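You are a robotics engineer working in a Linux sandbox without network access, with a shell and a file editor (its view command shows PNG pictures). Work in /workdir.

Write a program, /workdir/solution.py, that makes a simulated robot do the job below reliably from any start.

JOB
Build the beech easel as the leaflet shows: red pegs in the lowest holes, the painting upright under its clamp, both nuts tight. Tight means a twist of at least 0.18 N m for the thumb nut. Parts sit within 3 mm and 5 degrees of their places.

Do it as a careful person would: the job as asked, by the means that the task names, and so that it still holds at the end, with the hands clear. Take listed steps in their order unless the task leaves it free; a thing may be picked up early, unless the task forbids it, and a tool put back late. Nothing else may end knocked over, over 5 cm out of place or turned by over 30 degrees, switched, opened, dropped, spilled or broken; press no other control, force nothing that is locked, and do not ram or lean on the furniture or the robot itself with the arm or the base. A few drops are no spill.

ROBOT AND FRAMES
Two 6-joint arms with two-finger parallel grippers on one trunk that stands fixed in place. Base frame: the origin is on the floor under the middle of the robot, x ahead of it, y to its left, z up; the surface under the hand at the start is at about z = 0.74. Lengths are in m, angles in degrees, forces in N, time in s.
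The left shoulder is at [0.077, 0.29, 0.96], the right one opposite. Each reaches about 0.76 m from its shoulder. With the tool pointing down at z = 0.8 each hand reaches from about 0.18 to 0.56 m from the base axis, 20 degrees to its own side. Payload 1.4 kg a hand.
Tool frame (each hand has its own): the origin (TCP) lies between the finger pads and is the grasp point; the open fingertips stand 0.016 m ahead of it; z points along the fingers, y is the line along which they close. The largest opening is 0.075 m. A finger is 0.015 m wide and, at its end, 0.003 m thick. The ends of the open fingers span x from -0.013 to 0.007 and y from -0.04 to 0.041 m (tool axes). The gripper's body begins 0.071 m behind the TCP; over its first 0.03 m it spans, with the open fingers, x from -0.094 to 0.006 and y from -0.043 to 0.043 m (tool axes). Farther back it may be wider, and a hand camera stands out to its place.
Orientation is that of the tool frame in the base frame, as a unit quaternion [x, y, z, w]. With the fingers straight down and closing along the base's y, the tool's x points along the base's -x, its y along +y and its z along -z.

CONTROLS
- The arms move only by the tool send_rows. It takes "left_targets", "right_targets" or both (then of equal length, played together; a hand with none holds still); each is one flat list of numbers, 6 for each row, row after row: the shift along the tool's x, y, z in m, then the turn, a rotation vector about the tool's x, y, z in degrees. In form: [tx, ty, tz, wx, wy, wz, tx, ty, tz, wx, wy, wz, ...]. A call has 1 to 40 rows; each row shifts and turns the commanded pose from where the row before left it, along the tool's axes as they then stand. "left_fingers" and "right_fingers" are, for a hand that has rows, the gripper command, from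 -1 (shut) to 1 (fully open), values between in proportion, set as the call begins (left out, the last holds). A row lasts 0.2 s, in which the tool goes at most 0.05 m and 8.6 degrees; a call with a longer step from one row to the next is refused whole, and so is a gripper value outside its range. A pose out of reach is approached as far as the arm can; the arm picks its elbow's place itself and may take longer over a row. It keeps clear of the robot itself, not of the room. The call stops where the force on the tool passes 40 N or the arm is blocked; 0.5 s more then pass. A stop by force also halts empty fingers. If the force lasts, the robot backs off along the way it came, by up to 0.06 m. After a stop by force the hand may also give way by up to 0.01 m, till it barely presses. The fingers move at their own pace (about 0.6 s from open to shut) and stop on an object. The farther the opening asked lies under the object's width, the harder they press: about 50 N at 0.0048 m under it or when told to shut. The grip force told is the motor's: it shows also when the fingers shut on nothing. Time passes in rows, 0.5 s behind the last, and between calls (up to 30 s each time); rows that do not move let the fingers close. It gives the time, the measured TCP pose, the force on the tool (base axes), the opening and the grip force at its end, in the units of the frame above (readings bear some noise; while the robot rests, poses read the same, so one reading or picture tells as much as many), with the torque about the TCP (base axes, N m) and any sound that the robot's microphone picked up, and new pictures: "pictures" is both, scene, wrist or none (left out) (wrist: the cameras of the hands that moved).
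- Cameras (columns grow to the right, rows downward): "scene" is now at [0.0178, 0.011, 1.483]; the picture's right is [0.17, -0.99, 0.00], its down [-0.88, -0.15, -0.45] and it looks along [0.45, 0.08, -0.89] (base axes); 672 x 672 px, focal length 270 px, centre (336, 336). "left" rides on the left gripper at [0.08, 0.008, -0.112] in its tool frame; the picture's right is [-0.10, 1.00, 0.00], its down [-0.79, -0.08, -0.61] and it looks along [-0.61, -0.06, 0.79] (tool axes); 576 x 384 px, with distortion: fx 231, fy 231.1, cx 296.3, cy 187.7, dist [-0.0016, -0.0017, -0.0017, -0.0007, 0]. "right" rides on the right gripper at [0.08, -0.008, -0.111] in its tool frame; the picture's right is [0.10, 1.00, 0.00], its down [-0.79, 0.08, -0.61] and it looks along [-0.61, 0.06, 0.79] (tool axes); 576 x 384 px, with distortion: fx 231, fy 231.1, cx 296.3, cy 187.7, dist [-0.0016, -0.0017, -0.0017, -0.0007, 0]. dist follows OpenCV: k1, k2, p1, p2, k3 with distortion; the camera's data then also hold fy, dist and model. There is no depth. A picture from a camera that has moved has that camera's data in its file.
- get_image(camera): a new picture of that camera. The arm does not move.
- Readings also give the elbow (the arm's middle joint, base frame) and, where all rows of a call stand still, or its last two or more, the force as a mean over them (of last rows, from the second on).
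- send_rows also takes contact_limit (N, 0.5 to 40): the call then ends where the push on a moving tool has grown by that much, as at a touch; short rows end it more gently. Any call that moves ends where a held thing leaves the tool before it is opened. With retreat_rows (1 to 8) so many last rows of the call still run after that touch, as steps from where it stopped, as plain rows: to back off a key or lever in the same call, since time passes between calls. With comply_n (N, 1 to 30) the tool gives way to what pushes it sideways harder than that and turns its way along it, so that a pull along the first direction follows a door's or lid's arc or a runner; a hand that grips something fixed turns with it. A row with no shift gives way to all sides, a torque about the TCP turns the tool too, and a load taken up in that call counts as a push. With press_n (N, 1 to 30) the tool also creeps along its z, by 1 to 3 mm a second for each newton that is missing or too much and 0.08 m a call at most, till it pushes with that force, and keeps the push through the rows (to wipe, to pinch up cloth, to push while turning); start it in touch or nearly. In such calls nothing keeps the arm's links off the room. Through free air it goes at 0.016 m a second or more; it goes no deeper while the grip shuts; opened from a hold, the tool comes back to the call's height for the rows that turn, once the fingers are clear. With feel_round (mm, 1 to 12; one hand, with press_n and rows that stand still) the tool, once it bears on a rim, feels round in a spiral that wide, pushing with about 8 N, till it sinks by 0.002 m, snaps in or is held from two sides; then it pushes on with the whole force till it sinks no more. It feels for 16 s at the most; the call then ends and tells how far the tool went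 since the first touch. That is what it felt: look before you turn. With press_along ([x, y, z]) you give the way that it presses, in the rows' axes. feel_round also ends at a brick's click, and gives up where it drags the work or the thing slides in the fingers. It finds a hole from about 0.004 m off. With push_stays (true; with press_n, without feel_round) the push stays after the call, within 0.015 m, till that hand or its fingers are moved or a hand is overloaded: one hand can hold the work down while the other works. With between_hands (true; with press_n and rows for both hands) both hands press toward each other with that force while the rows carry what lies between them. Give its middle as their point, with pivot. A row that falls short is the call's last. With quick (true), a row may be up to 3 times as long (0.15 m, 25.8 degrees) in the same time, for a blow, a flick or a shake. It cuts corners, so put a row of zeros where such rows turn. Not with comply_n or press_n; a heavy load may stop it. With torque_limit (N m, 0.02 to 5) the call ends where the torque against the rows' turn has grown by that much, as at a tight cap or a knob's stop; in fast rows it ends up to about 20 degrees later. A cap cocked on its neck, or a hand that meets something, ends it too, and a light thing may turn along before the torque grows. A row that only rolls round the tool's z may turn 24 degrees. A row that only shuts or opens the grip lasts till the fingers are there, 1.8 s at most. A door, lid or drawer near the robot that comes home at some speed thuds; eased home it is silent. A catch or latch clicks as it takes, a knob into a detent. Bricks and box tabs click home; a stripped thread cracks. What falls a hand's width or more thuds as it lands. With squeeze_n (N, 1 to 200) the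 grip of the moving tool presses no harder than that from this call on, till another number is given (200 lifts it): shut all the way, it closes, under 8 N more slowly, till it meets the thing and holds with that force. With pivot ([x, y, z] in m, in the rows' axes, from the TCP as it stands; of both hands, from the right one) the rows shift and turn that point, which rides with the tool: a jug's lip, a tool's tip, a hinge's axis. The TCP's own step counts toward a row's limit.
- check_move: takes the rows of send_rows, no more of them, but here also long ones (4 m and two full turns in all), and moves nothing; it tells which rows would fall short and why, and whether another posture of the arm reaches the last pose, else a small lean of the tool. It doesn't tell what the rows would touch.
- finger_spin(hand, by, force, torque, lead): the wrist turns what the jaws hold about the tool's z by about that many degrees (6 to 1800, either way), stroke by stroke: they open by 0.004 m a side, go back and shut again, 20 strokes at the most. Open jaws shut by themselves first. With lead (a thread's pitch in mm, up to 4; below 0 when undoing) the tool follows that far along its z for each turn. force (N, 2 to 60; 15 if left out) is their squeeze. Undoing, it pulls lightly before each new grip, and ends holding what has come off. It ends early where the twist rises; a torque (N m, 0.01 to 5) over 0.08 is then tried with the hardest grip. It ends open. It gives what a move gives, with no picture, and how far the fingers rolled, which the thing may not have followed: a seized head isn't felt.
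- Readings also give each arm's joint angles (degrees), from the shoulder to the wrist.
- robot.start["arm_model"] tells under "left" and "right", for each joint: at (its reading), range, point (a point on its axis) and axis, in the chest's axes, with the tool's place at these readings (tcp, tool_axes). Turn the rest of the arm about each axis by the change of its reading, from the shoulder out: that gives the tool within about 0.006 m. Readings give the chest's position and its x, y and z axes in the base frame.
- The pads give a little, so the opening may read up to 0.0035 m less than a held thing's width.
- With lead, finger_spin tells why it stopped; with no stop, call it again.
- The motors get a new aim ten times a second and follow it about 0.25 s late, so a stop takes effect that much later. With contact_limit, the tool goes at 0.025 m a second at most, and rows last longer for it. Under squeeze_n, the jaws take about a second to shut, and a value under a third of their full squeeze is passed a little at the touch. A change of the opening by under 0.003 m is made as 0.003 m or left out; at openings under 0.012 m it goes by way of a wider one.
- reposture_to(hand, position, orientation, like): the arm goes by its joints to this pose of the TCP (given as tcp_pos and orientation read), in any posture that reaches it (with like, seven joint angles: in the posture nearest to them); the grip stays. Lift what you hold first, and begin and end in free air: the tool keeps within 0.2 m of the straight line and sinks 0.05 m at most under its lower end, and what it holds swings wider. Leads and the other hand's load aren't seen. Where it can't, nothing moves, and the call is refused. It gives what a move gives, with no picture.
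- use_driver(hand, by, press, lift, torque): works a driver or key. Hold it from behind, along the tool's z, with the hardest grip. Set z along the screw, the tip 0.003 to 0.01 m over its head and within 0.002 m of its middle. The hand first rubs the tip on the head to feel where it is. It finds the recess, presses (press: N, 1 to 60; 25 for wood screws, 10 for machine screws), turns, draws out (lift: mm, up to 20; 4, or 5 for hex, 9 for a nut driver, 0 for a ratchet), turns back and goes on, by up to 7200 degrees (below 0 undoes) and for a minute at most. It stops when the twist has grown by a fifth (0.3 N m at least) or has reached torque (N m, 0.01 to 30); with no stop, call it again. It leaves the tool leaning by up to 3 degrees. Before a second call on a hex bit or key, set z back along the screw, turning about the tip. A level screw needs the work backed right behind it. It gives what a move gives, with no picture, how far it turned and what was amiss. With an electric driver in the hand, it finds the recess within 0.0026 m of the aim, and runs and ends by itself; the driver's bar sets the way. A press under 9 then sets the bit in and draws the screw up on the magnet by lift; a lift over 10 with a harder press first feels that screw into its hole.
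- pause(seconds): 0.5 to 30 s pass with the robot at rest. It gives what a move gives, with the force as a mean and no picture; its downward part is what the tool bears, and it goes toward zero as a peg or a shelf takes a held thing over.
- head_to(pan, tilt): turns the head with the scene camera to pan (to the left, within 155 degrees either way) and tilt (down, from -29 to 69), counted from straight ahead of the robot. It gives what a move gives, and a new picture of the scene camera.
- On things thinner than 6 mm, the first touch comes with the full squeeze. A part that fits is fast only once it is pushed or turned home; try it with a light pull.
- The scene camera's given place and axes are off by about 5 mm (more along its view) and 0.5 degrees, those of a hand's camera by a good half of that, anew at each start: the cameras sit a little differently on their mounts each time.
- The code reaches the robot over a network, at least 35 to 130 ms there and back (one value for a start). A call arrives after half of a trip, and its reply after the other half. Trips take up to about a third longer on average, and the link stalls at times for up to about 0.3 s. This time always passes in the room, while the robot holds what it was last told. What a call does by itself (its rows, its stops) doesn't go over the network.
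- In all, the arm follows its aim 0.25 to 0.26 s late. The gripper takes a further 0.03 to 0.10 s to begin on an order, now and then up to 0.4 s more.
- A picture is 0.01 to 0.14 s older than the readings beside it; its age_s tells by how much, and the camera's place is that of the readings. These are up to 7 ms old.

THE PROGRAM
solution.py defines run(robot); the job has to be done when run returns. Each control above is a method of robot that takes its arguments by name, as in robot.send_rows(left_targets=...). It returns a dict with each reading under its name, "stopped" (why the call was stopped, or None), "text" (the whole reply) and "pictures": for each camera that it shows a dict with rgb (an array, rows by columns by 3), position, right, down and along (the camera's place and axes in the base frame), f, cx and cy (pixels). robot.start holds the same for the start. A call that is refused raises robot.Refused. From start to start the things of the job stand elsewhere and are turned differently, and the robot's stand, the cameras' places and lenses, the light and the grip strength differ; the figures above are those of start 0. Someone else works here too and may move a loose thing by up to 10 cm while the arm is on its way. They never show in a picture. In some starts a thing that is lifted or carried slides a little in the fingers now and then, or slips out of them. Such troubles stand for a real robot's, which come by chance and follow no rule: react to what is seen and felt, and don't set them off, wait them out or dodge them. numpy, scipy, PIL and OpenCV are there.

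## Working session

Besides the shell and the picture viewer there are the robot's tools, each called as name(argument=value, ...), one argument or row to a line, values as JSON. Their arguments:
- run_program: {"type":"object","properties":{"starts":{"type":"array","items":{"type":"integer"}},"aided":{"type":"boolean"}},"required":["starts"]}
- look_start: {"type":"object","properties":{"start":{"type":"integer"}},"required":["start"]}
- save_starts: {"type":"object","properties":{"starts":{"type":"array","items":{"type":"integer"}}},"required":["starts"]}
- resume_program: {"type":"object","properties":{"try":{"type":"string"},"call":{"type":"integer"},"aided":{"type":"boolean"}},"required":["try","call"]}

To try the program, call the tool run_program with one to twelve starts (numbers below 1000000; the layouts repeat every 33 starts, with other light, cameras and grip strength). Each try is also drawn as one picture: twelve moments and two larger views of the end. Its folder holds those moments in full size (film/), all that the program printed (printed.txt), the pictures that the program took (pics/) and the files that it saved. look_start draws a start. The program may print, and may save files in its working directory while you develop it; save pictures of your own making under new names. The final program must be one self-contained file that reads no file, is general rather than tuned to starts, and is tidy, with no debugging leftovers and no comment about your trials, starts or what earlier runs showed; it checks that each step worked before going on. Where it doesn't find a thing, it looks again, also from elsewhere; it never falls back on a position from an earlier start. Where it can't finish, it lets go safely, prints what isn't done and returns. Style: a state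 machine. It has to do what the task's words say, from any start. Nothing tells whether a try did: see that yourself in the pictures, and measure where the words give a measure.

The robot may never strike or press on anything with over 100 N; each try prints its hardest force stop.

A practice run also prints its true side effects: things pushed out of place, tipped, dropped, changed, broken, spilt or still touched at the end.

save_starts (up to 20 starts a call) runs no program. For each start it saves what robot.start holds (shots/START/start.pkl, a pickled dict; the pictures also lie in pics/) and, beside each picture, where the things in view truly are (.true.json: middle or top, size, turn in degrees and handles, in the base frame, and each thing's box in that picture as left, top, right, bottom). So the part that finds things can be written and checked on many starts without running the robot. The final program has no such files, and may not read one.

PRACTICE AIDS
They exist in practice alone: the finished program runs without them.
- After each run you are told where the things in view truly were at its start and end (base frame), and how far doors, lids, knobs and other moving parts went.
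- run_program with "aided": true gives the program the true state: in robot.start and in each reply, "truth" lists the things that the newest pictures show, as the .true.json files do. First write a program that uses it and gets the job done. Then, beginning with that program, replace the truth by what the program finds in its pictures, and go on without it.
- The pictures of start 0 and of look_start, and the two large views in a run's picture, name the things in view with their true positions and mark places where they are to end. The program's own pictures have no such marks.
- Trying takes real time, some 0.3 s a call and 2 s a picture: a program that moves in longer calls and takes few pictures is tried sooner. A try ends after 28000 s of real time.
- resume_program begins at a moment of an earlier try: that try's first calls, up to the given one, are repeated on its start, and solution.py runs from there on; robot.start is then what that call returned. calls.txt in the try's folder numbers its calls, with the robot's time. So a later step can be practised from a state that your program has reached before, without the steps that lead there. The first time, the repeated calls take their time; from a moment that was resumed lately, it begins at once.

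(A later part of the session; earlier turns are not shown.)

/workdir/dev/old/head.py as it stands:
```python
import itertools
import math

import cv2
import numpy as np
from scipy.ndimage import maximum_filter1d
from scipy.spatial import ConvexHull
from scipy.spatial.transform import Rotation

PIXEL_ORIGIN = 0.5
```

resume_program(
  try="017_start0",
  call=82,
  aided=true,
)

```text
start 0: the program ran to its end; ended at 392 s after 98 calls; force stops 0; side effects: ea foot1 is still touched; picture: runs/020_start0/film.png
truly, at the start (base frame, m): easel sill middle [0.465, -0.088, 0.754], turned 79.0 degrees; easel foot middle [0.364, 0.382, 0.754], turned -140.0 degrees; easel foot middle [0.373, -0.097, 0.754], turned -171.0 degrees; dipper rail middle [0.264, -0.058, 0.754], turned -69.0 degrees; dipper cup middle [0.3, -0.282, 0.757], turned -91.0 degrees; easel upright middle [0.495, 0.245, 0.752], turned -91.0 degrees; ledge peg middle [0.3, 0.157, 0.748], turned -100.0 degrees; easel upright middle [0.496, 0.285, 0.752], turned -90.0 degrees; ledge peg middle [0.343, 0.198, 0.748], turned -107.0 degrees; easel ledge middle [0.613, -0.152, 0.751], turned 174.0 degrees; small canvas painting middle [0.595, 0.383, 0.79], turned -51.0 degrees; canvas clamp middle [0.425, -0.281, 0.751], turned -1.0 degrees; head rail middle [0.471, 0.126, 0.746], turned 130.0 degrees; thumb nut middle [0.552, -0.073, 0.749], turned -55.0 degrees; thumb nut middle [0.545, -0.253, 0.749], turned -137.0 degrees
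truly, at the end (base frame, m): easel sill middle [0.3, 0.16, 0.754], turned 90.0 degrees; easel foot middle [0.364, 0.382, 0.754], turned -140.0 degrees; easel foot middle [0.353, 0.102, 0.79], turned 89.0 degrees; dipper rail middle [0.264, -0.058, 0.754], turned -69.0 degrees; easel upright middle [0.418, 0.418, 0.752], turned 30.0 degrees; ledge peg middle [0.421, -0.008, 0.748], turned -160.0 degrees; easel upright middle [0.496, 0.285, 0.752], turned -90.0 degrees; ledge peg middle [0.271, -0.153, 0.748], turned 180.0 degrees; easel ledge middle [0.613, -0.152, 0.751], turned 174.0 degrees; small canvas painting middle [0.595, 0.383, 0.79], turned -51.0 degrees; canvas clamp middle [0.425, -0.281, 0.751], turned -1.0 degrees; head rail middle [0.541, 0.12, 0.746], turned 60.0 degrees; thumb nut middle [0.552, -0.073, 0.749], turned -55.0 degrees; thumb nut middle [0.545, -0.253, 0.749], turned -137.0 degrees
 90.0, 1)]
  look#131 foot:0.86 sill[2.9 0.4 0.1] foot[ 1.9 -0.  -0.1]
  settle 8.6 12.0 8.9 6.7 5.3 2.9 3.7 2.7 2.8 3.6 4.5 [-2.2  1.8  0.  -0.2 -1.1 -1.9  2.7]
   poised j2 (-0.7, 0) [ 1.8 -2.  34.3] mm [-0.3  0.4  1. ] deg 
   plunged [ 0.3 -0.3 28. ] mm [0.4 1.  0.9] deg 
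  look#143 foot:0.84 sill[ 3.  -0.3  0.1] foot[ 2.2 -0.2 -0.4]
   seen [-0.4 -1.5 27.8] mm [0.2 1.1 0.8] deg 
   T [('l sill', [0.3, 0.161, 0.754], 90.0, 0), ('l foot', [0.355, 0.105, 0.782], 91.0, 0)]
  look#146 foot:0.86 sill[3.  0.7 0.1] foot[ 2.8  0.1 -0.4]
  settle 9.2 14.2 2.0 [-0.2  1.8 -0.  -0.  -0.  -0.9 -0.2]
   poised j2 (0, 0.7) [ 1.  -0.4 30.8] mm [-0.2 -0.3  0.5] deg 
   plunged [-0.4  1.1 26.2] mm [0.2 0.2 0.5] deg 
   aim 21 [-1.5 -1.1 21. ] mm [ 0.1  0.1 -0. ] deg ([-0.6, -1.1, -0.5], 39.7, 342.9)
   aim 16 [-0.9  0.2 16.3] mm [ 0.2  0.  -0.3] deg ([-2.8, -2.7, 0.2], 39.4, 344.5)
   aim 11 [ 0.2 -0.5 14. ] mm [-0.1 -0.2  0. ] deg ([-0.8, -1.3, 0.2], 39.4, 346.1)
  look#153 foot:0.84 sill[2.9 0.6 0.1] foot[ 2.6 -0.3 -0.7]
   seen [-0.3 -1.  14.3] mm [-0.1 -0.1  0. ] deg 
   T [('l sill', [0.3, 0.16, 0.754], 90.0, 0), ('l foot', [0.354, 0.104, 0.769], 90.0, 1)]
  look#156 foot:0.86 sill[2.8 0.5 0.1] foot[ 2.3 -0.1 -0.1]
  settle 6.4 4.4 4.4 2.8 3.7 2.8 [-0.3  1.8 -0.  -0.6  0.4 -1.6 -1.1]
   poised j2 (0, -0.7) [ 0.6 -1.5 29.7] mm [ 0.5 -0.6  0.8] deg 
   plunged [ 0.2 -1.3 28.4] mm [ 0.5 -0.4  0.7] deg 
  look#163 foot:0.86 sill[2.8 0.5 0.1] foot[ 2.7 -0.3  0.4]
   seen [ 1.  -0.1 28.9] mm [ 0.5 -0.4  0.9] deg 
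   T [('l sill', [0.3, 0.16, 0.754], 90.0, 0), ('l foot', [0.353, 0.106, 0.782], 91.0, 1)]
  look#166 foot:0.87 sill[2.7 0.5 0.1] foot[2.2 0.4 0.4]
  settle 14.2 5.6 3.8 2.2 [ 0.3  0.9  0.  -0.5  0.6 -1.7  0.5]
   poised j2 (0.7, 0.7) [ 1.9 -0.4 31.6] mm [ 0.2 -0.9  0.9] deg 
   plunged [ 1.4 -0.4 30.7] mm [ 0.3 -0.8  0.8] deg 
  look#171 foot:0.87 sill[2.7 0.4 0.1] foot[ 2.3 -0.5  0.2]
   seen [ 1.2  0.2 30.6] mm [ 0.4 -0.7  0.8] deg 
   T [('l sill', [0.3, 0.16, 0.754], 90.0, 0), ('l foot', [0.353, 0.106, 0.784], 90.0, 2)]
  look#174 foot:0.88 sill[2.7 0.4 0.1] foot[ 1.9 -0.1 -0.4]
  settle 16.8 4.3 2.2 2.1 [ 0.8 -1.6  0.  -0.3 -0.3  1.   0.5]
   poised j2 (-0.7, -0.7) [ 0.3 -1.3 31.6] mm [-0.  -0.1 -0.5] deg 
   plunged [-0.7 -0.2 28.1] mm [ 0.3  0.3 -0.5] deg 
  look#179 foot:0.88 sill[2.7 0.4 0.1] foot[ 1.8  0.1 -0.1]
   seen [-0.3 -0.4 28.2] mm [ 0.2  0.2 -0.4] deg 
   T [('l sill', [0.3, 0.16, 0.754], 90.0, 0), ('l foot', [0.354, 0.103, 0.782], 89.0, 1)]
```

```bash
cd /workdir; cat runs/020_start0/printed.txt | cut -c1-170
```

```text
#82 228s offer foot right seat 0
  look#83 foot:0.86 pain:0.38 sill[2.5 0.8 0. ] foot[ 2.6  0.1 -0.7]
#83 234s align foot right seat 0
  look#85 foot:0.83 sill[2.5 0.8 0.1] foot[ 1.8  0.2 -0.3]
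  settle 22.2 7.5 4.2 5.4 5.0 3.0 2.1 3.1 2.2 1.5 [-1.   0.5 -0.   0.6 -0.6 -0.3 -0.4]
   poised j2 (0, 0) [ 1.1 -0.7 30.6] mm [-0.8  0.3  0.2] deg 
   plunged [ 0.3  0.1 28.6] mm [-0.6  0.6  0.2] deg 
  look#96 foot:0.85 sill[2.6 0.7 0.1] foot[ 2.3 -0.3 -0.8]
   seen [-0.2 -0.7 28.5] mm [-0.7  0.7  0.1] deg 
   T [('l sill', [0.301, 0.16, 0.754], 90.0, 0), ('l foot', [0.355, 0.105, 0.784], 90.0, 1)]
  look#99 foot:0.87 sill[2.6 0.7 0.1] foot[ 2.4  0.2 -0.3]
  settle 7.7 3.3 3.3 3.7 4.6 4.1 3.2 2.6 3.3 3.0 3.4 [-2.1 -2.4 -0.   0.7 -0.7  0.2  0.6]
   poised j2 (0, 0) [ 1.6 -0.5 31.7] mm [-1.   0.4 -0.1] deg 
   plunged [-0.1  0.7 27.6] mm [-0.6  0.9 -0.1] deg 
  look#111 foot:0.86 sill[2.6 0.7 0.1] foot[ 1.9 -0.8 -0.2]
   seen [-0.4 -1.1 28.1] mm [-0.6  0.8 -0.2] deg 
   T [('l sill', [0.301, 0.16, 0.754], 90.0, 0), ('l foot', [0.356, 0.105, 0.783], 90.0, 1)]
  look#114 foot:0.86 sill[2.7 0.7 0.1] foot[ 2.6 -0.4 -0.2]
  settle 14.6 13.1 11.7 4.4 2.4 3.1 6.0 3.4 2.7 2.1 [-1.1 -1.1  0.   0.1 -0.  -0.8  1.1]
   poised j2 (0.7, 0) [ 2.4 -0.9 32.3] mm [-0.5 -0.4  0.4] deg 
   plunged [-0.5  1.6 23.3] mm [0.2 0.5 0.5] deg 
   aim 21 [-0.2  0.7 19.5] mm [0.1 0.2 0.2] deg ([1.1, 3.3, -0.1], 39.1, 302.2)
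   aim 16 [ 0.6  0.7 15.4] mm [-0.1 -0.   0.3] deg ([-0.8, -1.1, -0.8], 39.3, 303.6)
   aim 11 [ 1.6 -0.2 14. ] mm [-0.2 -0.2  0.1] deg ([0.0, -0.5, -0.1], 39.6, 305.2)
  look#128 foot:0.82 sill[2.7 0.7 0.1] foot[ 1.8 -0.3 -0.7]
   seen [ 1.9  0.  14. ] mm [-0.3 -0.2  0.2] deg 
   T [('l sill', [0.301, 0.16, 0.754], 91.0, 0), ('l foot', [0.355, 0.107, 0.769], 90.0, 1)]
  look#131 foot:0.86 sill[2.9 0.4 0.1] foot[ 1.9 -0.  -0.1]
  settle 8.6 12.0 8.9 6.7 5.3 2.9 3.7 2.7 2.8 3.6 4.5 [-2.2  1.8  0.  -0.2 -1.1 -1.9  2.7]
   poised j2 (-0.7, 0) [ 1.8 -2.  34.3] mm [-0.3  0.4  1. ] deg 
   plunged [ 0.3 -0.3 28. ] mm [0.4 1.  0.9] deg 
  look#143 foot:0.84 sill[ 3.  -0.3  0.1] foot[ 2.2 -0.2 -0.4]
   seen [-0.4 -1.5 27.8] mm [0.2 1.1 0.8] deg 
   T [('l sill', [0.3, 0.161, 0.754], 90.0, 0), ('l foot', [0.355, 0.105, 0.782], 91.0, 0)]
  look#146 foot:0.86 sill[3.  0.7 0.1] foot[ 2.8  0.1 -0.4]
  settle 9.2 14.2 2.0 [-0.2  1.8 -0.  -0.  -0.  -0.9 -0.2]
   poised j2 (0, 0.7) [ 1.  -0.4 30.8] mm [-0.2 -0.3  0.5] deg 
   plunged [-0.4  1.1 26.2] mm [0.2 0.2 0.5] deg 
   aim 21 [-1.5 -1.1 21. ] mm [ 0.1  0.1 -0. ] deg ([-0.6, -1.1, -0.5], 39.7, 342.9)
   aim 16 [-0.9  0.2 16.3] mm [ 0.2  0.  -0.3] deg ([-2.8, -2.7, 0.2], 39.4, 344.5)
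   aim 11 [ 0.2 -0.5 14. ] mm [-0.1 -0.2  0. ] deg ([-0.8, -1.3, 0.2], 39.4, 346.1)
  look#153 foot:0.84 sill[2.9 0.6 0.1] foot[ 2.6 -0.3 -0.7]
   seen [-0.3 -1.  14.3] mm [-0.1 -0.1  0. ] deg 
   T [('l sill', [0.3, 0.16, 0.754], 90.0, 0), ('l foot', [0.354, 0.104, 0.769], 90.0, 1)]
  look#156 foot:0.86 sill[2.8 0.5 0.1] foot[ 2.3 -0.1 -0.1]
  settle 6.4 4.4 4.4 2.8 3.7 2.8 [-0.3  1.8 -0.  -0.6  0.4 -1.6 -1.1]
   poised j2 (0, -0.7) [ 0.6 -1.5 29.7] mm [ 0.5 -0.6  0.8] deg 
   plunged [ 0.2 -1.3 28.4] mm [ 0.5 -0.4  0.7] deg 
  look#163 foot:0.86 sill[2.8 0.5 0.1] foot[ 2.7 -0.3  0.4]
   seen [ 1.  -0.1 28.9] mm [ 0.5 -0.4  0.9] deg 
   T [('l sill', [0.3, 0.16, 0.754], 90.0, 0), ('l foot', [0.353, 0.106, 0.782], 91.0, 1)]
  look#166 foot:0.87 sill[2.7 0.5 0.1] foot[2.2 0.4 0.4]
  settle 14.2 5.6 3.8 2.2 [ 0.3  0.9  0.  -0.5  0.6 -1.7  0.5]
   poised j2 (0.7, 0.7) [ 1.9 -0.4 31.6] mm [ 0.2 -0.9  0.9] deg 
   plunged [ 1.4 -0.4 30.7] mm [ 0.3 -0.8  0.8] deg 
  look#171 foot:0.87 sill[2.7 0.4 0.1] foot[ 2.3 -0.5  0.2]
   seen [ 1.2  0.2 30.6] mm [ 0.4 -0.7  0.8] deg 
   T [('l sill', [0.3, 0.16, 0.754], 90.0, 0), ('l foot', [0.353, 0.106, 0.784], 90.0, 2)]
  look#174 foot:0.88 sill[2.7 0.4 0.1] foot[ 1.9 -0.1 -0.4]
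  settle 16.8 4.3 2.2 2.1 [ 0.8 -1.6  0.  -0.3 -0.3  1.   0.5]
   poised j2 (-0.7, -0.7) [ 0.3 -1.3 31.6] mm [-0.  -0.1 -0.5] deg 
   plunged [-0.7 -0.2 28.1] mm [ 0.3  0.3 -0.5] deg 
  look#179 foot:0.88 sill[2.7 0.4 0.1] foot[ 1.8  0.1 -0.1]
   seen [-0.3 -0.4 28.2] mm [ 0.2  0.2 -0.4] deg 
   T [('l sill', [0.3, 0.16, 0.754], 90.0, 0), ('l foot', [0.354, 0.103, 0.782], 89.0, 1)]
```

```bash
cd /workdir; ls; ls dev; wc -l dev/*.py; cat dev/mk.py
```

```text
dev
lay.py
pics
runs
shots
solution.py
start0
truth_tab.py
arms.py
belief.py
builder.py
crop.py
dbg.py
dims.json
e1.py
e2.py
e3.py
e4.py
eye.py
grasps.py
harness.py
head.py
kin.py
lay.py
lib.py
mk.py
old
parts.py
planner.py
shapes.py
space.py
t_fit.py
t_fit2.py
t_lag.py
t_lag2.py
t_lag3.py
t_lag4.py
t_plan.py
t_site.py
tables.pkl
view.py
world.py
   146 dev/arms.py
   181 dev/belief.py
   153 dev/builder.py
    14 dev/crop.py
    22 dev/dbg.py
     3 dev/e1.py
    20 dev/e2.py
    45 dev/e3.py
    69 dev/e4.py
   146 dev/eye.py
   124 dev/grasps.py
   119 dev/harness.py
    12 dev/head.py
   155 dev/kin.py
    32 dev/lay.py
     6 dev/lib.py
    12 dev/mk.py
   139 dev/parts.py
   251 dev/planner.py
   134 dev/shapes.py
   185 dev/space.py
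    27 dev/t_fit.py
     8 dev/t_fit2.py
    23 dev/t_lag.py
    13 dev/t_lag2.py
    10 dev/t_lag3.py
    17 dev/t_lag4.py
    37 dev/t_plan.py
    16 dev/t_site.py
    22 dev/view.py
   102 dev/world.py
  2243 total
"""mk.py EXP [run call state]: builds solution.py from the modules, the harness and an experiment file."""
import sys,pickle,base64
MODS='head kin shapes parts eye belief space world finder grasps planner arms builder'.split()
import os
src=''.join(open(f'/workdir/dev/{m}.py').read() for m in MODS if os.path.exists(f'/workdir/dev/{m}.py'))
if sys.argv[1]!='final':
    src+=open('/workdir/dev/dbg.py').read()+open('/workdir/dev/harness.py').read()+open(f'/workdir/dev/{sys.argv[1]}.py').read()
    if len(sys.argv)>2:
        marks=pickle.load(open(f'/workdir/runs/{sys.argv[2]}/log.pkl','rb'))['marks']
        keys=[k for k in marks if k[0]==int(sys.argv[3]) and (len(sys.argv)<5 or k[1]==sys.argv[4])]
        print(keys[0]); src+='\nRESUME=(%d,%r)\n'%(keys[0][0],base64.b64encode(marks[keys[0]]))
open('/workdir/solution.py','w').write(src)
```

```bash
cd /workdir/dev; cat head.py kin.py shapes.py parts.py
```

```text
"""Builds the beech easel from the loose parts on the table."""
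import functools
import itertools
import math
from dataclasses import dataclass

import cv2
import numpy as np
from scipy.ndimage import maximum_filter1d
from scipy.spatial import ConvexHull
from scipy.spatial.transform import Rotation


# ---------------------------------------------------------------- poses and kinematics
# Lengths are in metres and angles in degrees. A pose is a 4x4 matrix, or a stack of them.
# A twist is a shift (m) and a turn (rad).

HANDS = ('left', 'right')
SIDE = {'left': 1.0, 'right': -1.0}
OTHER = {'left': 'right', 'right': 'left'}
SHOULDER = {hand: np.array([0.06, 0.3 * side, 0.96]) for hand, side in SIDE.items()}
LIMITS = np.array([[-148, 173], [-88, 118], [24, 175], [-88, 88], [2, 178], [-118, 118]], float)
UPPER_ARM, FOREARM, FOREARM_BEND = 0.264, math.hypot(0.06, 0.245), math.atan2(0.06, 0.245)
TABLE_Z = 0.74
MM = 0.001
UP = np.array([0.0, 0.0, 1.0])
SAME = np.eye(4)
DOWN = np.diag([-1.0, 1.0, -1.0, 1.0])


def rotation(axis, angle):
    angle = np.radians(angle)
    T = np.zeros(np.shape(angle) + (4, 4))
    i, j = (axis + 1) % 3, (axis + 2) % 3
    T[..., axis, axis] = T[..., 3, 3] = 1
    T[..., i, i] = T[..., j, j] = np.cos(angle)
    T[..., j, i] = np.sin(angle)
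    T[..., i, j] = -T[..., j, i]
    return T


def rx(angle):
    return rotation(0, angle)


def ry(angle):
    return rotation(1, angle)


def rz(angle):
    return rotation(2, angle)


def at(point, R=None):
    """The pose at a point, with the axes R if given."""
    T = np.zeros(np.shape(point)[:-1] + (4, 4)) + SAME
    T[..., :3, 3] = point
    if R is not None:
        T[..., :3, :3] = R
    return T


def shift(x=0.0, y=0.0, z=0.0):
    return at(np.stack(np.broadcast_arrays(x, y, z), -1))


def inv(T):
    R = np.swapaxes(T[..., :3, :3], -1, -2)
    return at(-(R @ T[..., :3, 3:])[..., 0], R)


def apply(T, points):
    """Points (or one point) carried by a pose; a stack of poses gives a stack of results."""
    points = np.asarray(points, float)
    origin = T[..., :3, 3] if points.ndim == 1 else T[..., None, :3, 3]
    return points @ np.swapaxes(T[..., :3, :3], -1, -2) + origin


def twisted(step):
    return at(step[:3], cv2.Rodrigues(np.array(step[3:], float))[0])


def twist(A, B):
    """The step from pose A to pose B in A's axes."""
    D = inv(A) @ B
    return np.concatenate([D[..., :3, 3], Rotation.from_matrix(D[..., :3, :3]).as_rotvec()], -1)


def gap(A, B):
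    """Distance and angle between two poses."""
    cos = ((A[..., :3, :3] * B[..., :3, :3]).sum((-1, -2)) - 1) / 2
    return norm(A[..., :3, 3] - B[..., :3, 3]), np.degrees(np.arccos(np.clip(cos, -1, 1)))


def line(A, B, stride, swing=6.0):
    """Evenly spaced poses on the straight way from A to B, without A."""
    n = max(1, math.ceil(max(np.divide(gap(A, B), [stride, swing]))))
    step = twist(A, B)
    return np.array([A @ twisted(step * i / n) for i in range(1, n + 1)])


def about(point, T):
    """The motion T done about a point rather than about the origin."""
    return at(point) @ T @ at(np.negative(point))


def norm(v):
    return np.sqrt((v * v).sum(-1))


def unit(v):
    return v / (norm(v)[..., None] + 1e-12)


def heading(v):
    return np.degrees(np.arctan2(v[..., 1], v[..., 0]))


def link_frames(hand, q):
    """Frames behind the shoulder, the elbow and the three wrist joints, and the tool's."""
    s = SIDE[hand]
    T = at(SHOULDER[hand]) @ rz(-s * q[..., 0])
    frames = []
    for offset, joint in (((0.02, 0, 0), ry(q[..., 1])), ((0, 0, 0.264), ry(q[..., 2])),
                          ((-0.06, 0, 0.245), ry(q[..., 3])), ((0, 0, 0.074), rx(-s * q[..., 4])),
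                          ((0, 0, 0), ry(q[..., 5])), ((0.044, -0.1663 * s, 0), rx(90 * s))):
        joint[..., :3, 3] = offset
        T = T @ joint
        frames.append(T)
    return frames


def fk(hand, q):
    return link_frames(hand, q)[-1]


def ik(hand, T):
    """Joint angles for a tool pose; not a number where it is too far away."""
    s = SIDE[hand]
    wrist = T[..., :3, 3] - 0.044 * T[..., :3, 0] - 0.1663 * T[..., :3, 2] - SHOULDER[hand]
    azimuth = heading(wrist)
    M = rz(-azimuth) @ T @ rx(-90 * s)
    pitch = np.arctan2(-s * M[..., 0, 1], -s * M[..., 2, 1]) % (2 * math.pi)
    r, z = norm(wrist[..., :2]) - 0.02 - 0.074 * np.sin(pitch), wrist[..., 2] - 0.074 * np.cos(pitch)
    cos = (r * r + z * z - UPPER_ARM ** 2 - FOREARM ** 2) / (2 * UPPER_ARM * FOREARM)
    bend = np.arccos(np.where(np.abs(cos) <= 1, cos, np.nan))
    shoulder = np.arctan2(r, z) - np.arctan2(FOREARM * np.sin(bend), UPPER_ARM + FOREARM * np.cos(bend))
    elbow = bend + FOREARM_BEND
    return np.degrees(np.stack([-s * np.radians(azimuth), shoulder, elbow, pitch - shoulder - elbow,
                                np.arccos(np.clip(M[..., 1, 1], -1, 1)),
                                np.arctan2(-s * M[..., 1, 0], s * M[..., 1, 2])], -1))


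def joint_twists(hand, q):
    """What one radian of each joint does to the tool, as twists about the base's origin (6x6)."""
    s = SIDE[hand]
    F = link_frames(hand, q)
    axes = np.array([-s * UP, F[0][:3, 1], F[0][:3, 1], F[0][:3, 1], -s * F[2][:3, 0], F[4][:3, 1]])
    points = np.array([SHOULDER[hand]] + [F[i][:3, 3] for i in (0, 1, 2, 3, 3)])
    return np.vstack([np.cross(points, axes).T, axes.T])


def joint_margin(q):
    """How far the joints are from their stops, from a stretched elbow and from a folded wrist."""
    low, high = LIMITS[:, 0] + [60, 0, 6, 0, 12, 0], LIMITS[:, 1] - [60, 0, 0, 0, 12, 0]
    return np.nan_to_num(np.minimum(q - low, high - q).min(-1), nan=-99.0)


# ---------------------------------------------------------------- shapes
# Surfaces: how red against blue they are (log ratio) and how bright (log), or None where that varies.

SURFACES = {'unknown': (None, None), 'table': (-0.45, -0.2), 'beech': (0.95, 0.1), 'walnut': (0.65, -0.5),
            'red': (1.3, -0.5), 'black': (0.0, -1.2), 'hole': (0.95, -1.1), 'brass': (1.1, None),
            'steel': (0.0, None), 'canvas': (0.1, 0.45), 'picture': (None, None)}
SURFACE_ID = {name: i for i, name in enumerate(SURFACES)}
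WARMTH, BRIGHTNESS = np.array([[np.nan if v is None else v for v in s] for s in SURFACES.values()]).T


class Shape:
    """A rigid thing, given in mm: convex solids to cast rays at, and the edges that a picture shows."""

    def __init__(self, surface):
        self.surface = surface
        self.solids, self.lines, self.circles, self.rods, self.corners = [], [], [], [], []

    def solid(self, points, surface=None):
        points = np.array(points, float) * MM
        hull = ConvexHull(points)
        planes = np.array(list({tuple(np.round(e, 5) + 0.0): e for e in hull.equations}.values()))
        self.solids.append((planes, SURFACE_ID[surface or self.surface]))
        self.corners.append(points[hull.vertices])
        return points, hull

    def hull(self, points, surface=None):
        points, hull = self.solid(points, surface)
        pairs = {tuple(sorted(set(face) & set(hull.simplices[j])))
                 for i, face in enumerate(hull.simplices) for j in hull.neighbors[i]
                 if hull.equations[i, :3] @ hull.equations[j, :3] < 0.995}
        self.lines += [(points[a], points[b]) for a, b in sorted(pairs)]
        return self

    def block(self, boxes, cuts=(), surface=None):
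        """The union of boxes less the cuts, each as (x0, x1, y0, y1, z0, z1)."""
        every = np.array(list(boxes) + list(cuts), float).reshape(-1, 3, 2)
        grid = [np.unique(every[:, k]) for k in range(3)]
        full = np.zeros([len(g) + 1 for g in grid], bool)
        for i, box in enumerate(every):
            full[tuple(slice(*(np.searchsorted(grid[k], box[k]) + 1)) for k in range(3))] = i < len(boxes)
        for k in range(3):
            cells = np.moveaxis(full, k, 0).astype(int)
            around = cells[:, 1:, 1:] + cells[:, 1:, :-1] + cells[:, :-1, 1:] + cells[:, :-1, :-1]
            change = np.diff(around % 2, axis=0)
            u, v = [g for n, g in enumerate(grid) if n != k]
            for i, j in zip(*np.nonzero(change.any(0))):
                for ends in np.nonzero(change[:, i, j])[0].reshape(-1, 2):
                    self.lines.append(tuple(np.insert([u[i], v[j]], k, grid[k][e]) * MM for e in ends))
        while full.any():
            lo = np.argwhere(full)[0]
            hi = lo + 1
            for k in (2, 1, 0):
                while full[tuple(slice(a, b + (n == k)) for n, (a, b) in enumerate(zip(lo, hi)))].all():
                    hi[k] += 1
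            full[tuple(slice(a, b) for a, b in zip(lo, hi))] = False
            self.solid(list(itertools.product(*[(g[a - 1], g[b - 1]) for g, a, b in zip(grid, lo, hi)])), surface)
        return self

    def rod(self, a, b, radius, surface=None, rims=(0, 1)):
        a, b = np.array(a, float), np.array(b, float)
        axis = unit(b - a)
        u = np.roll(np.abs(axis), 1)
        v = np.cross(axis, u)
        ring = [radius * (u * math.cos(t) + v * math.sin(t)) for t in np.arange(20) * math.pi / 10]
        self.solid([end + r for end in (a, b) for r in ring], surface)
        self.circles += [((a, b)[k] * MM, u * radius * MM, v * radius * MM) for k in rims]
        if np.linalg.norm(b - a) > 1:
            self.rods.append((a * MM, b * MM, radius * MM))
        return self

    def disc(self, centre, normal, radius, surface='hole'):
        return self.rod(centre, np.add(centre, np.multiply(normal, 0.05)), radius, surface, rims=(1,))

    def edge(self, points):
        self.lines += list(zip(np.array(points[:-1]) * MM, np.array(points[1:]) * MM))
        return self

    def done(self):
        corners = np.vstack(self.corners)
        self.lo, self.hi = corners.min(0), corners.max(0)
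        self.middle, self.radius = (self.lo + self.hi) / 2, np.linalg.norm(self.hi - self.lo) / 2
        self.planes = np.vstack([p for p, _ in self.solids])
        self.first_plane = np.cumsum([0] + [len(p) for p, _ in self.solids[:-1]])
        self.solid_surface = np.array([s for _, s in self.solids])
        return self

    def outline(self, eye, spacing):
        """Points along the edges and along the rods' sides as seen from eye, with tangent and edge number."""
        lines = list(self.lines)
        for a, b, radius in self.rods:
            axis = unit(b - a)
            toward = eye - a - axis * ((eye - a) @ axis)
            cos = radius / (np.linalg.norm(toward) + 1e-9)
            if cos < 0.9:
                for s in (-1, 1):
                    r = radius * (unit(toward) * cos + s * np.cross(axis, unit(toward)) * math.sqrt(1 - cos * cos))
                    lines.append((a + r, b + r))
        points, tangents, edges = [], [], []
        for k, (a, b) in enumerate(lines):
            n = max(1, int(np.linalg.norm(b - a) / spacing))
            points.append(a + (b - a) * ((np.arange(n) + 1.0) / (n + 1))[:, None])
            tangents.append(np.tile(unit(b - a), (n, 1)))
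            edges.append(np.full(n, k))
        for k, (centre, u, v) in enumerate(self.circles):
            n = max(8, int(9 * np.linalg.norm(u) / spacing))
            t = (np.arange(n) * 2 * math.pi / n)[:, None]
            points.append(centre + u * np.cos(t) + v * np.sin(t))
            tangents.append(unit(v * np.cos(t) - u * np.sin(t)))
            edges.append(len(lines) + 4 * k + np.arange(n) * 4 // n)
        return np.vstack(points), np.vstack(tangents), np.concatenate(edges)

    def cast(self, eye, rays):
        """Where unit rays from eye first meet the shape: distance, normal, surface."""
        slope = rays @ self.planes[:, :3].T
        height = self.planes[:, :3] @ eye + self.planes[:, 3]
        t = -height / np.where(np.abs(slope) < 1e-9, 1e-9, slope)
        entering = np.where(slope < -1e-9, t, -np.inf)
        enter = np.maximum.reduceat(entering, self.first_plane, axis=1)
        leave = np.minimum.reduceat(np.where(slope < -1e-9, np.inf, t), self.first_plane, axis=1)
        enter[(enter > leave) | (enter < 0)] = np.inf
        nearest = enter.argmin(1)
        distance = enter[np.arange(len(rays)), nearest]
        plane = (entering == distance[:, None]).argmax(1)
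        return distance, self.planes[plane, :3], self.solid_surface[nearest]


def rectangle(x, y, z):
    return [(i * x, j * y, z) for i in (-1, 1) for j in (-1, 1)]


def corners(box):
    return list(itertools.product(box[0:2], box[2:4], box[4:6]))


# ---------------------------------------------------------------- the easel's parts (mm)
# The easel's frame is its sill's: x to the right, y to the back, z up from the table.

SPAN = 56.0
POSTS_Y = -36.3
HOVER = 0.007


def pair(half_x, *rest):
    """A box at each of the easel's two sides."""
    return [(x - half_x, x + half_x, *rest) for x in (-SPAN, SPAN)]


def place(x, y, z):
    return shift(x * MM, y * MM, z * MM)


@dataclass(eq=False)
class Kind:
    """A kind of part: its looks, its bulk, where it may be gripped, and where it belongs."""
    name: str
    shape: Shape
    bulk: list
    grips: list
    seats: list
    entry: float
    spins: np.ndarray = None
    rest: np.ndarray = None
    way_in: tuple = (0, 0, -1)
    squeeze: float = 40.0
    round: bool = False
    spot: tuple = (0, 0, 0)
    view: tuple = (0, 0, 0)
    mouth: tuple = (0, 0, 0)

    def __post_init__(self):
        self.shape.done()
        self.bulk = np.array(self.bulk, float).reshape(-1, 3, 2) * MM
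        self.spins = SAME[None] if self.spins is None else self.spins
        self.rest = SAME if self.rest is None else self.rest
        self.entry *= MM
        self.way_in, self.view = np.array(self.way_in, float), np.array(self.view)
        self.spot, self.mouth = np.array(self.spot) * MM, np.array(self.mouth) * MM


def make_kinds():
    half_turn, any_turn = rz(np.array([0, 180])), rz(np.arange(0, 360, 15))
    sill = Shape('beech').block([(-100, 100, -14, 14, 0, 28)], pair(12.6, -14, 14, 13.9, 28))
    foot = Shape('beech').block([(-12, 12, -83, 83, 0, 28)], [
        (-12, 12, -69.85, -52.65, 15.8, 28), (-12, 12, 38.7, 67.9, 0, 14.3), (-6.3, 6.3, 7.55, 26.45, 5, 28)])
    rail = Shape('beech').block([(-85, 85, -8, 8, 0, 28), (-26, 26, -54, -8, 0, 11.8)], pair(12.6, -8, 8, 0, 12.3))
    rail.rod((0, -31, 11.8), (0, -31, 20), 20, 'brass').disc((0, -31, 20), UP, 17.7, 'unknown')
    upright = Shape('beech').block([(-6, 6, -9, 9, -21, 0)])
    upright.hull(rectangle(9, 12, 0) + rectangle(9, 12, 196.2) + rectangle(5, 7.7, 200.3))
    upright.rod((0, 0, 200), (0, 0, 222), 2, 'steel', rims=(1,))
    for z, s in itertools.product((22, 44, 66), (-1, 1)):
        upright.disc((0, 12 * s, z), (0, s, 0), 4.1)
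    peg = Shape('red').hull([(8.66 * math.cos(t), y, 8.66 * math.sin(t))
                             for t in (np.arange(8) + 0.5) * math.pi / 4 for y in (-16, 0)])
    peg.rod((0, 0, 0), (0, 22, 0), 3.7, rims=(1,))
    ledge_bulk = [(-90, 90, -38, 18, 0, 16), (-90, 90, -38, -32.3, 16, 23)]
    ledge = Shape('beech').block(ledge_bulk, pair(9.8, -12.6, 12.6, 0, 16))
    painting = Shape('canvas').block([(-70, 70, -8, 8, 0, 100)])
    painting.solid(corners((-69.8, 69.8, -8.05, -7.9, 0.2, 99.8)), 'picture')
    painting.solid(corners((-69.8, 69.8, 7.9, 8.05, 0.2, 99.8)), 'unknown')
    clamp = Shape('walnut').block([(-74, 74, -38, 18, 6.3, 22), (-74, 74, -38, -32.5, 0, 6.3),
                                   (-30, 30, 0, 18, 0, 6.3)], pair(9.8, -12.6, 12.6, 6.3, 22))
    head = Shape('beech').block([(-80, 80, -12, 12, 0, 12)])
    for x in (-SPAN, SPAN):
        head.disc((x, 0, 12), UP, 3.55).disc((x, 0, 0), -UP, 3.55)
    nut = Shape('black').rod((0, 0, 6.4), (0, 0, 19), 13.7).rod((0, 0, 0), (0, 0, 6.4), 7.1, rims=(0,))
    cup = Shape('unknown').rod((0, 0, 0), (0, 0, 34), 16)

    def both(y, z):
        return [place(x, y, z) for x in (-SPAN, SPAN)]

    return [
        Kind('sill', sill, [(-100, 100, -14, 14, 0, 28)],
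             [(-43, 43, -14, 14, 0, 28), (69, 100, -14, 14, 0, 28), (-100, -69, -14, 14, 0, 28)], [SAME], 0, half_turn),
        Kind('foot', foot, [(-12, 12, -83, 83, 0, 28)],
             [(-12, 12, -83, 38, 0, 28), (-12, 12, 68, 83, 0, 28)], both(-53.3, 0), 28, spot=(0, 18, 0), view=(0, 1, 0),
             mouth=(0, 53.3, 0)),
        Kind('dipper rail', rail, [(-85, 85, -8, 8, 0, 28), (-26, 26, -54, -8, 0, 12), (-18, 18, -51, -11, 12, 20)],
             [(-43, 43, -8, 8, 0, 28), (-43, 43, -8, 8, 12, 28), (69, 85, -8, 8, 0, 28), (-85, -69, -8, 8, 0, 28),
              (-26, 26, -54, -14, 0, 12)], [place(0, -114.55, 3.5)], 24.5),
        Kind('upright', upright, [(-6, 6, -9, 9, -21, 0), (-9, 9, -12, 12, 0, 200), (-3, 3, -3, 3, 200, 222)],
             [(-9, 9, -12, 12, 4, 196)], both(POSTS_Y, 28), 21, half_turn, rx(-90),
             spot=(0, 0, 55), view=(0, 0, -1), mouth=(0, 0, -21)),
        Kind('peg', peg, [(-8, 8, -16, 0, -8, 8), (-4, 4, 0, 22, -4, 4)],
             [(-8, 8, -16, -4, -8, 8), (-8, 8, -19, -7, -8, 8)],
             both(POSTS_Y - 12, 50), 22, ry(np.arange(0, 360, 45)), way_in=(0, 1, 0), spot=(0, -8, 0),
             view=(0, 1, 0), mouth=(0, 22, 0)),
        Kind('ledge', ledge, ledge_bulk, [(-90, 90, -38, 18, 0, 16)], [place(0, POSTS_Y, 57.8)], 192.2),
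        Kind('painting', painting, [(-70, 70, -8, 8, 0, 100)], [(-70, 70, -8, 8, 83, 100)],
             [place(0, POSTS_Y - 21.8, 73.8)], 7, squeeze=20),
        Kind('clamp', clamp, [(-74, 74, -38, 18, 0, 22)], [(-74, 74, -38, 18, 4, 22)],
             [place(0, POSTS_Y, 167.5)], 76.2),
        Kind('head rail', head, [(-80, 80, -12, 12, 0, 12)], [(-80, 80, -12, 12, 0, 12)],
             [place(0, POSTS_Y, 228.2)], 21.8, half_turn),
        Kind('nut', nut, [(-14, 14, -14, 14, 0, 19)], [(-14, 14, -7, 7, 3, 19)], both(POSTS_Y, 240.2), 9.8, any_turn,
             round=True),
        Kind('cup', cup, [(-16, 16, -16, 16, 0, 34)], [(-16, 16, -7, 7, 12, 34)], [place(0, -145.55, 15.3)], 8.2,
             any_turn, squeeze=12, round=True)]


KINDS = {kind.name: kind for kind in make_kinds()}


# ---------------------------------------------------------------- the gripper (mm, in the tool's frame)

FINGER_Z = np.array([16, 8, 0, -10, -20, -38, -52, -66.0])
FINGER_BACK = np.array([-5, -11, -18, -28, -38, -60, -90, -92.0])
FINGER_OUTSIDE = np.array([2.2, 3.2, 4.5, 7.0, 10.2, 17.2, 21.5, 25.0])
FINGER_FRONT = 7.0
FULL_OPENING = 0.075


def finger_shape():
    """The finger on the side of +y, from its pad."""
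    shape = Shape('black')
    rings = [[(x, y, z) for x in (FINGER_FRONT, back) for y in (0, outside)]
             for z, back, outside in zip(FINGER_Z, FINGER_BACK, FINGER_OUTSIDE)]
    for a, b in zip(rings, rings[1:]):
        shape.solid(a + b)
    return shape.edge([ring[1] for ring in rings[-2::-1]] + [ring[0] for ring in rings[:3]]).done()


def palm_shape():
    shape = Shape('black')
    shape.solid(corners((-94, 7, -45, 45, -84, -61)))
    shape.solid(corners((-73, -15, -29, 29, -190, -84)))
    return shape.done()


FINGER, PALM = finger_shape(), palm_shape()
MIRROR = np.diag([1.0, -1.0, 1.0, 1.0])
TABLE = Shape('table').block([(100, 1100, -700, 700, -30, -0.1)]).done()
```

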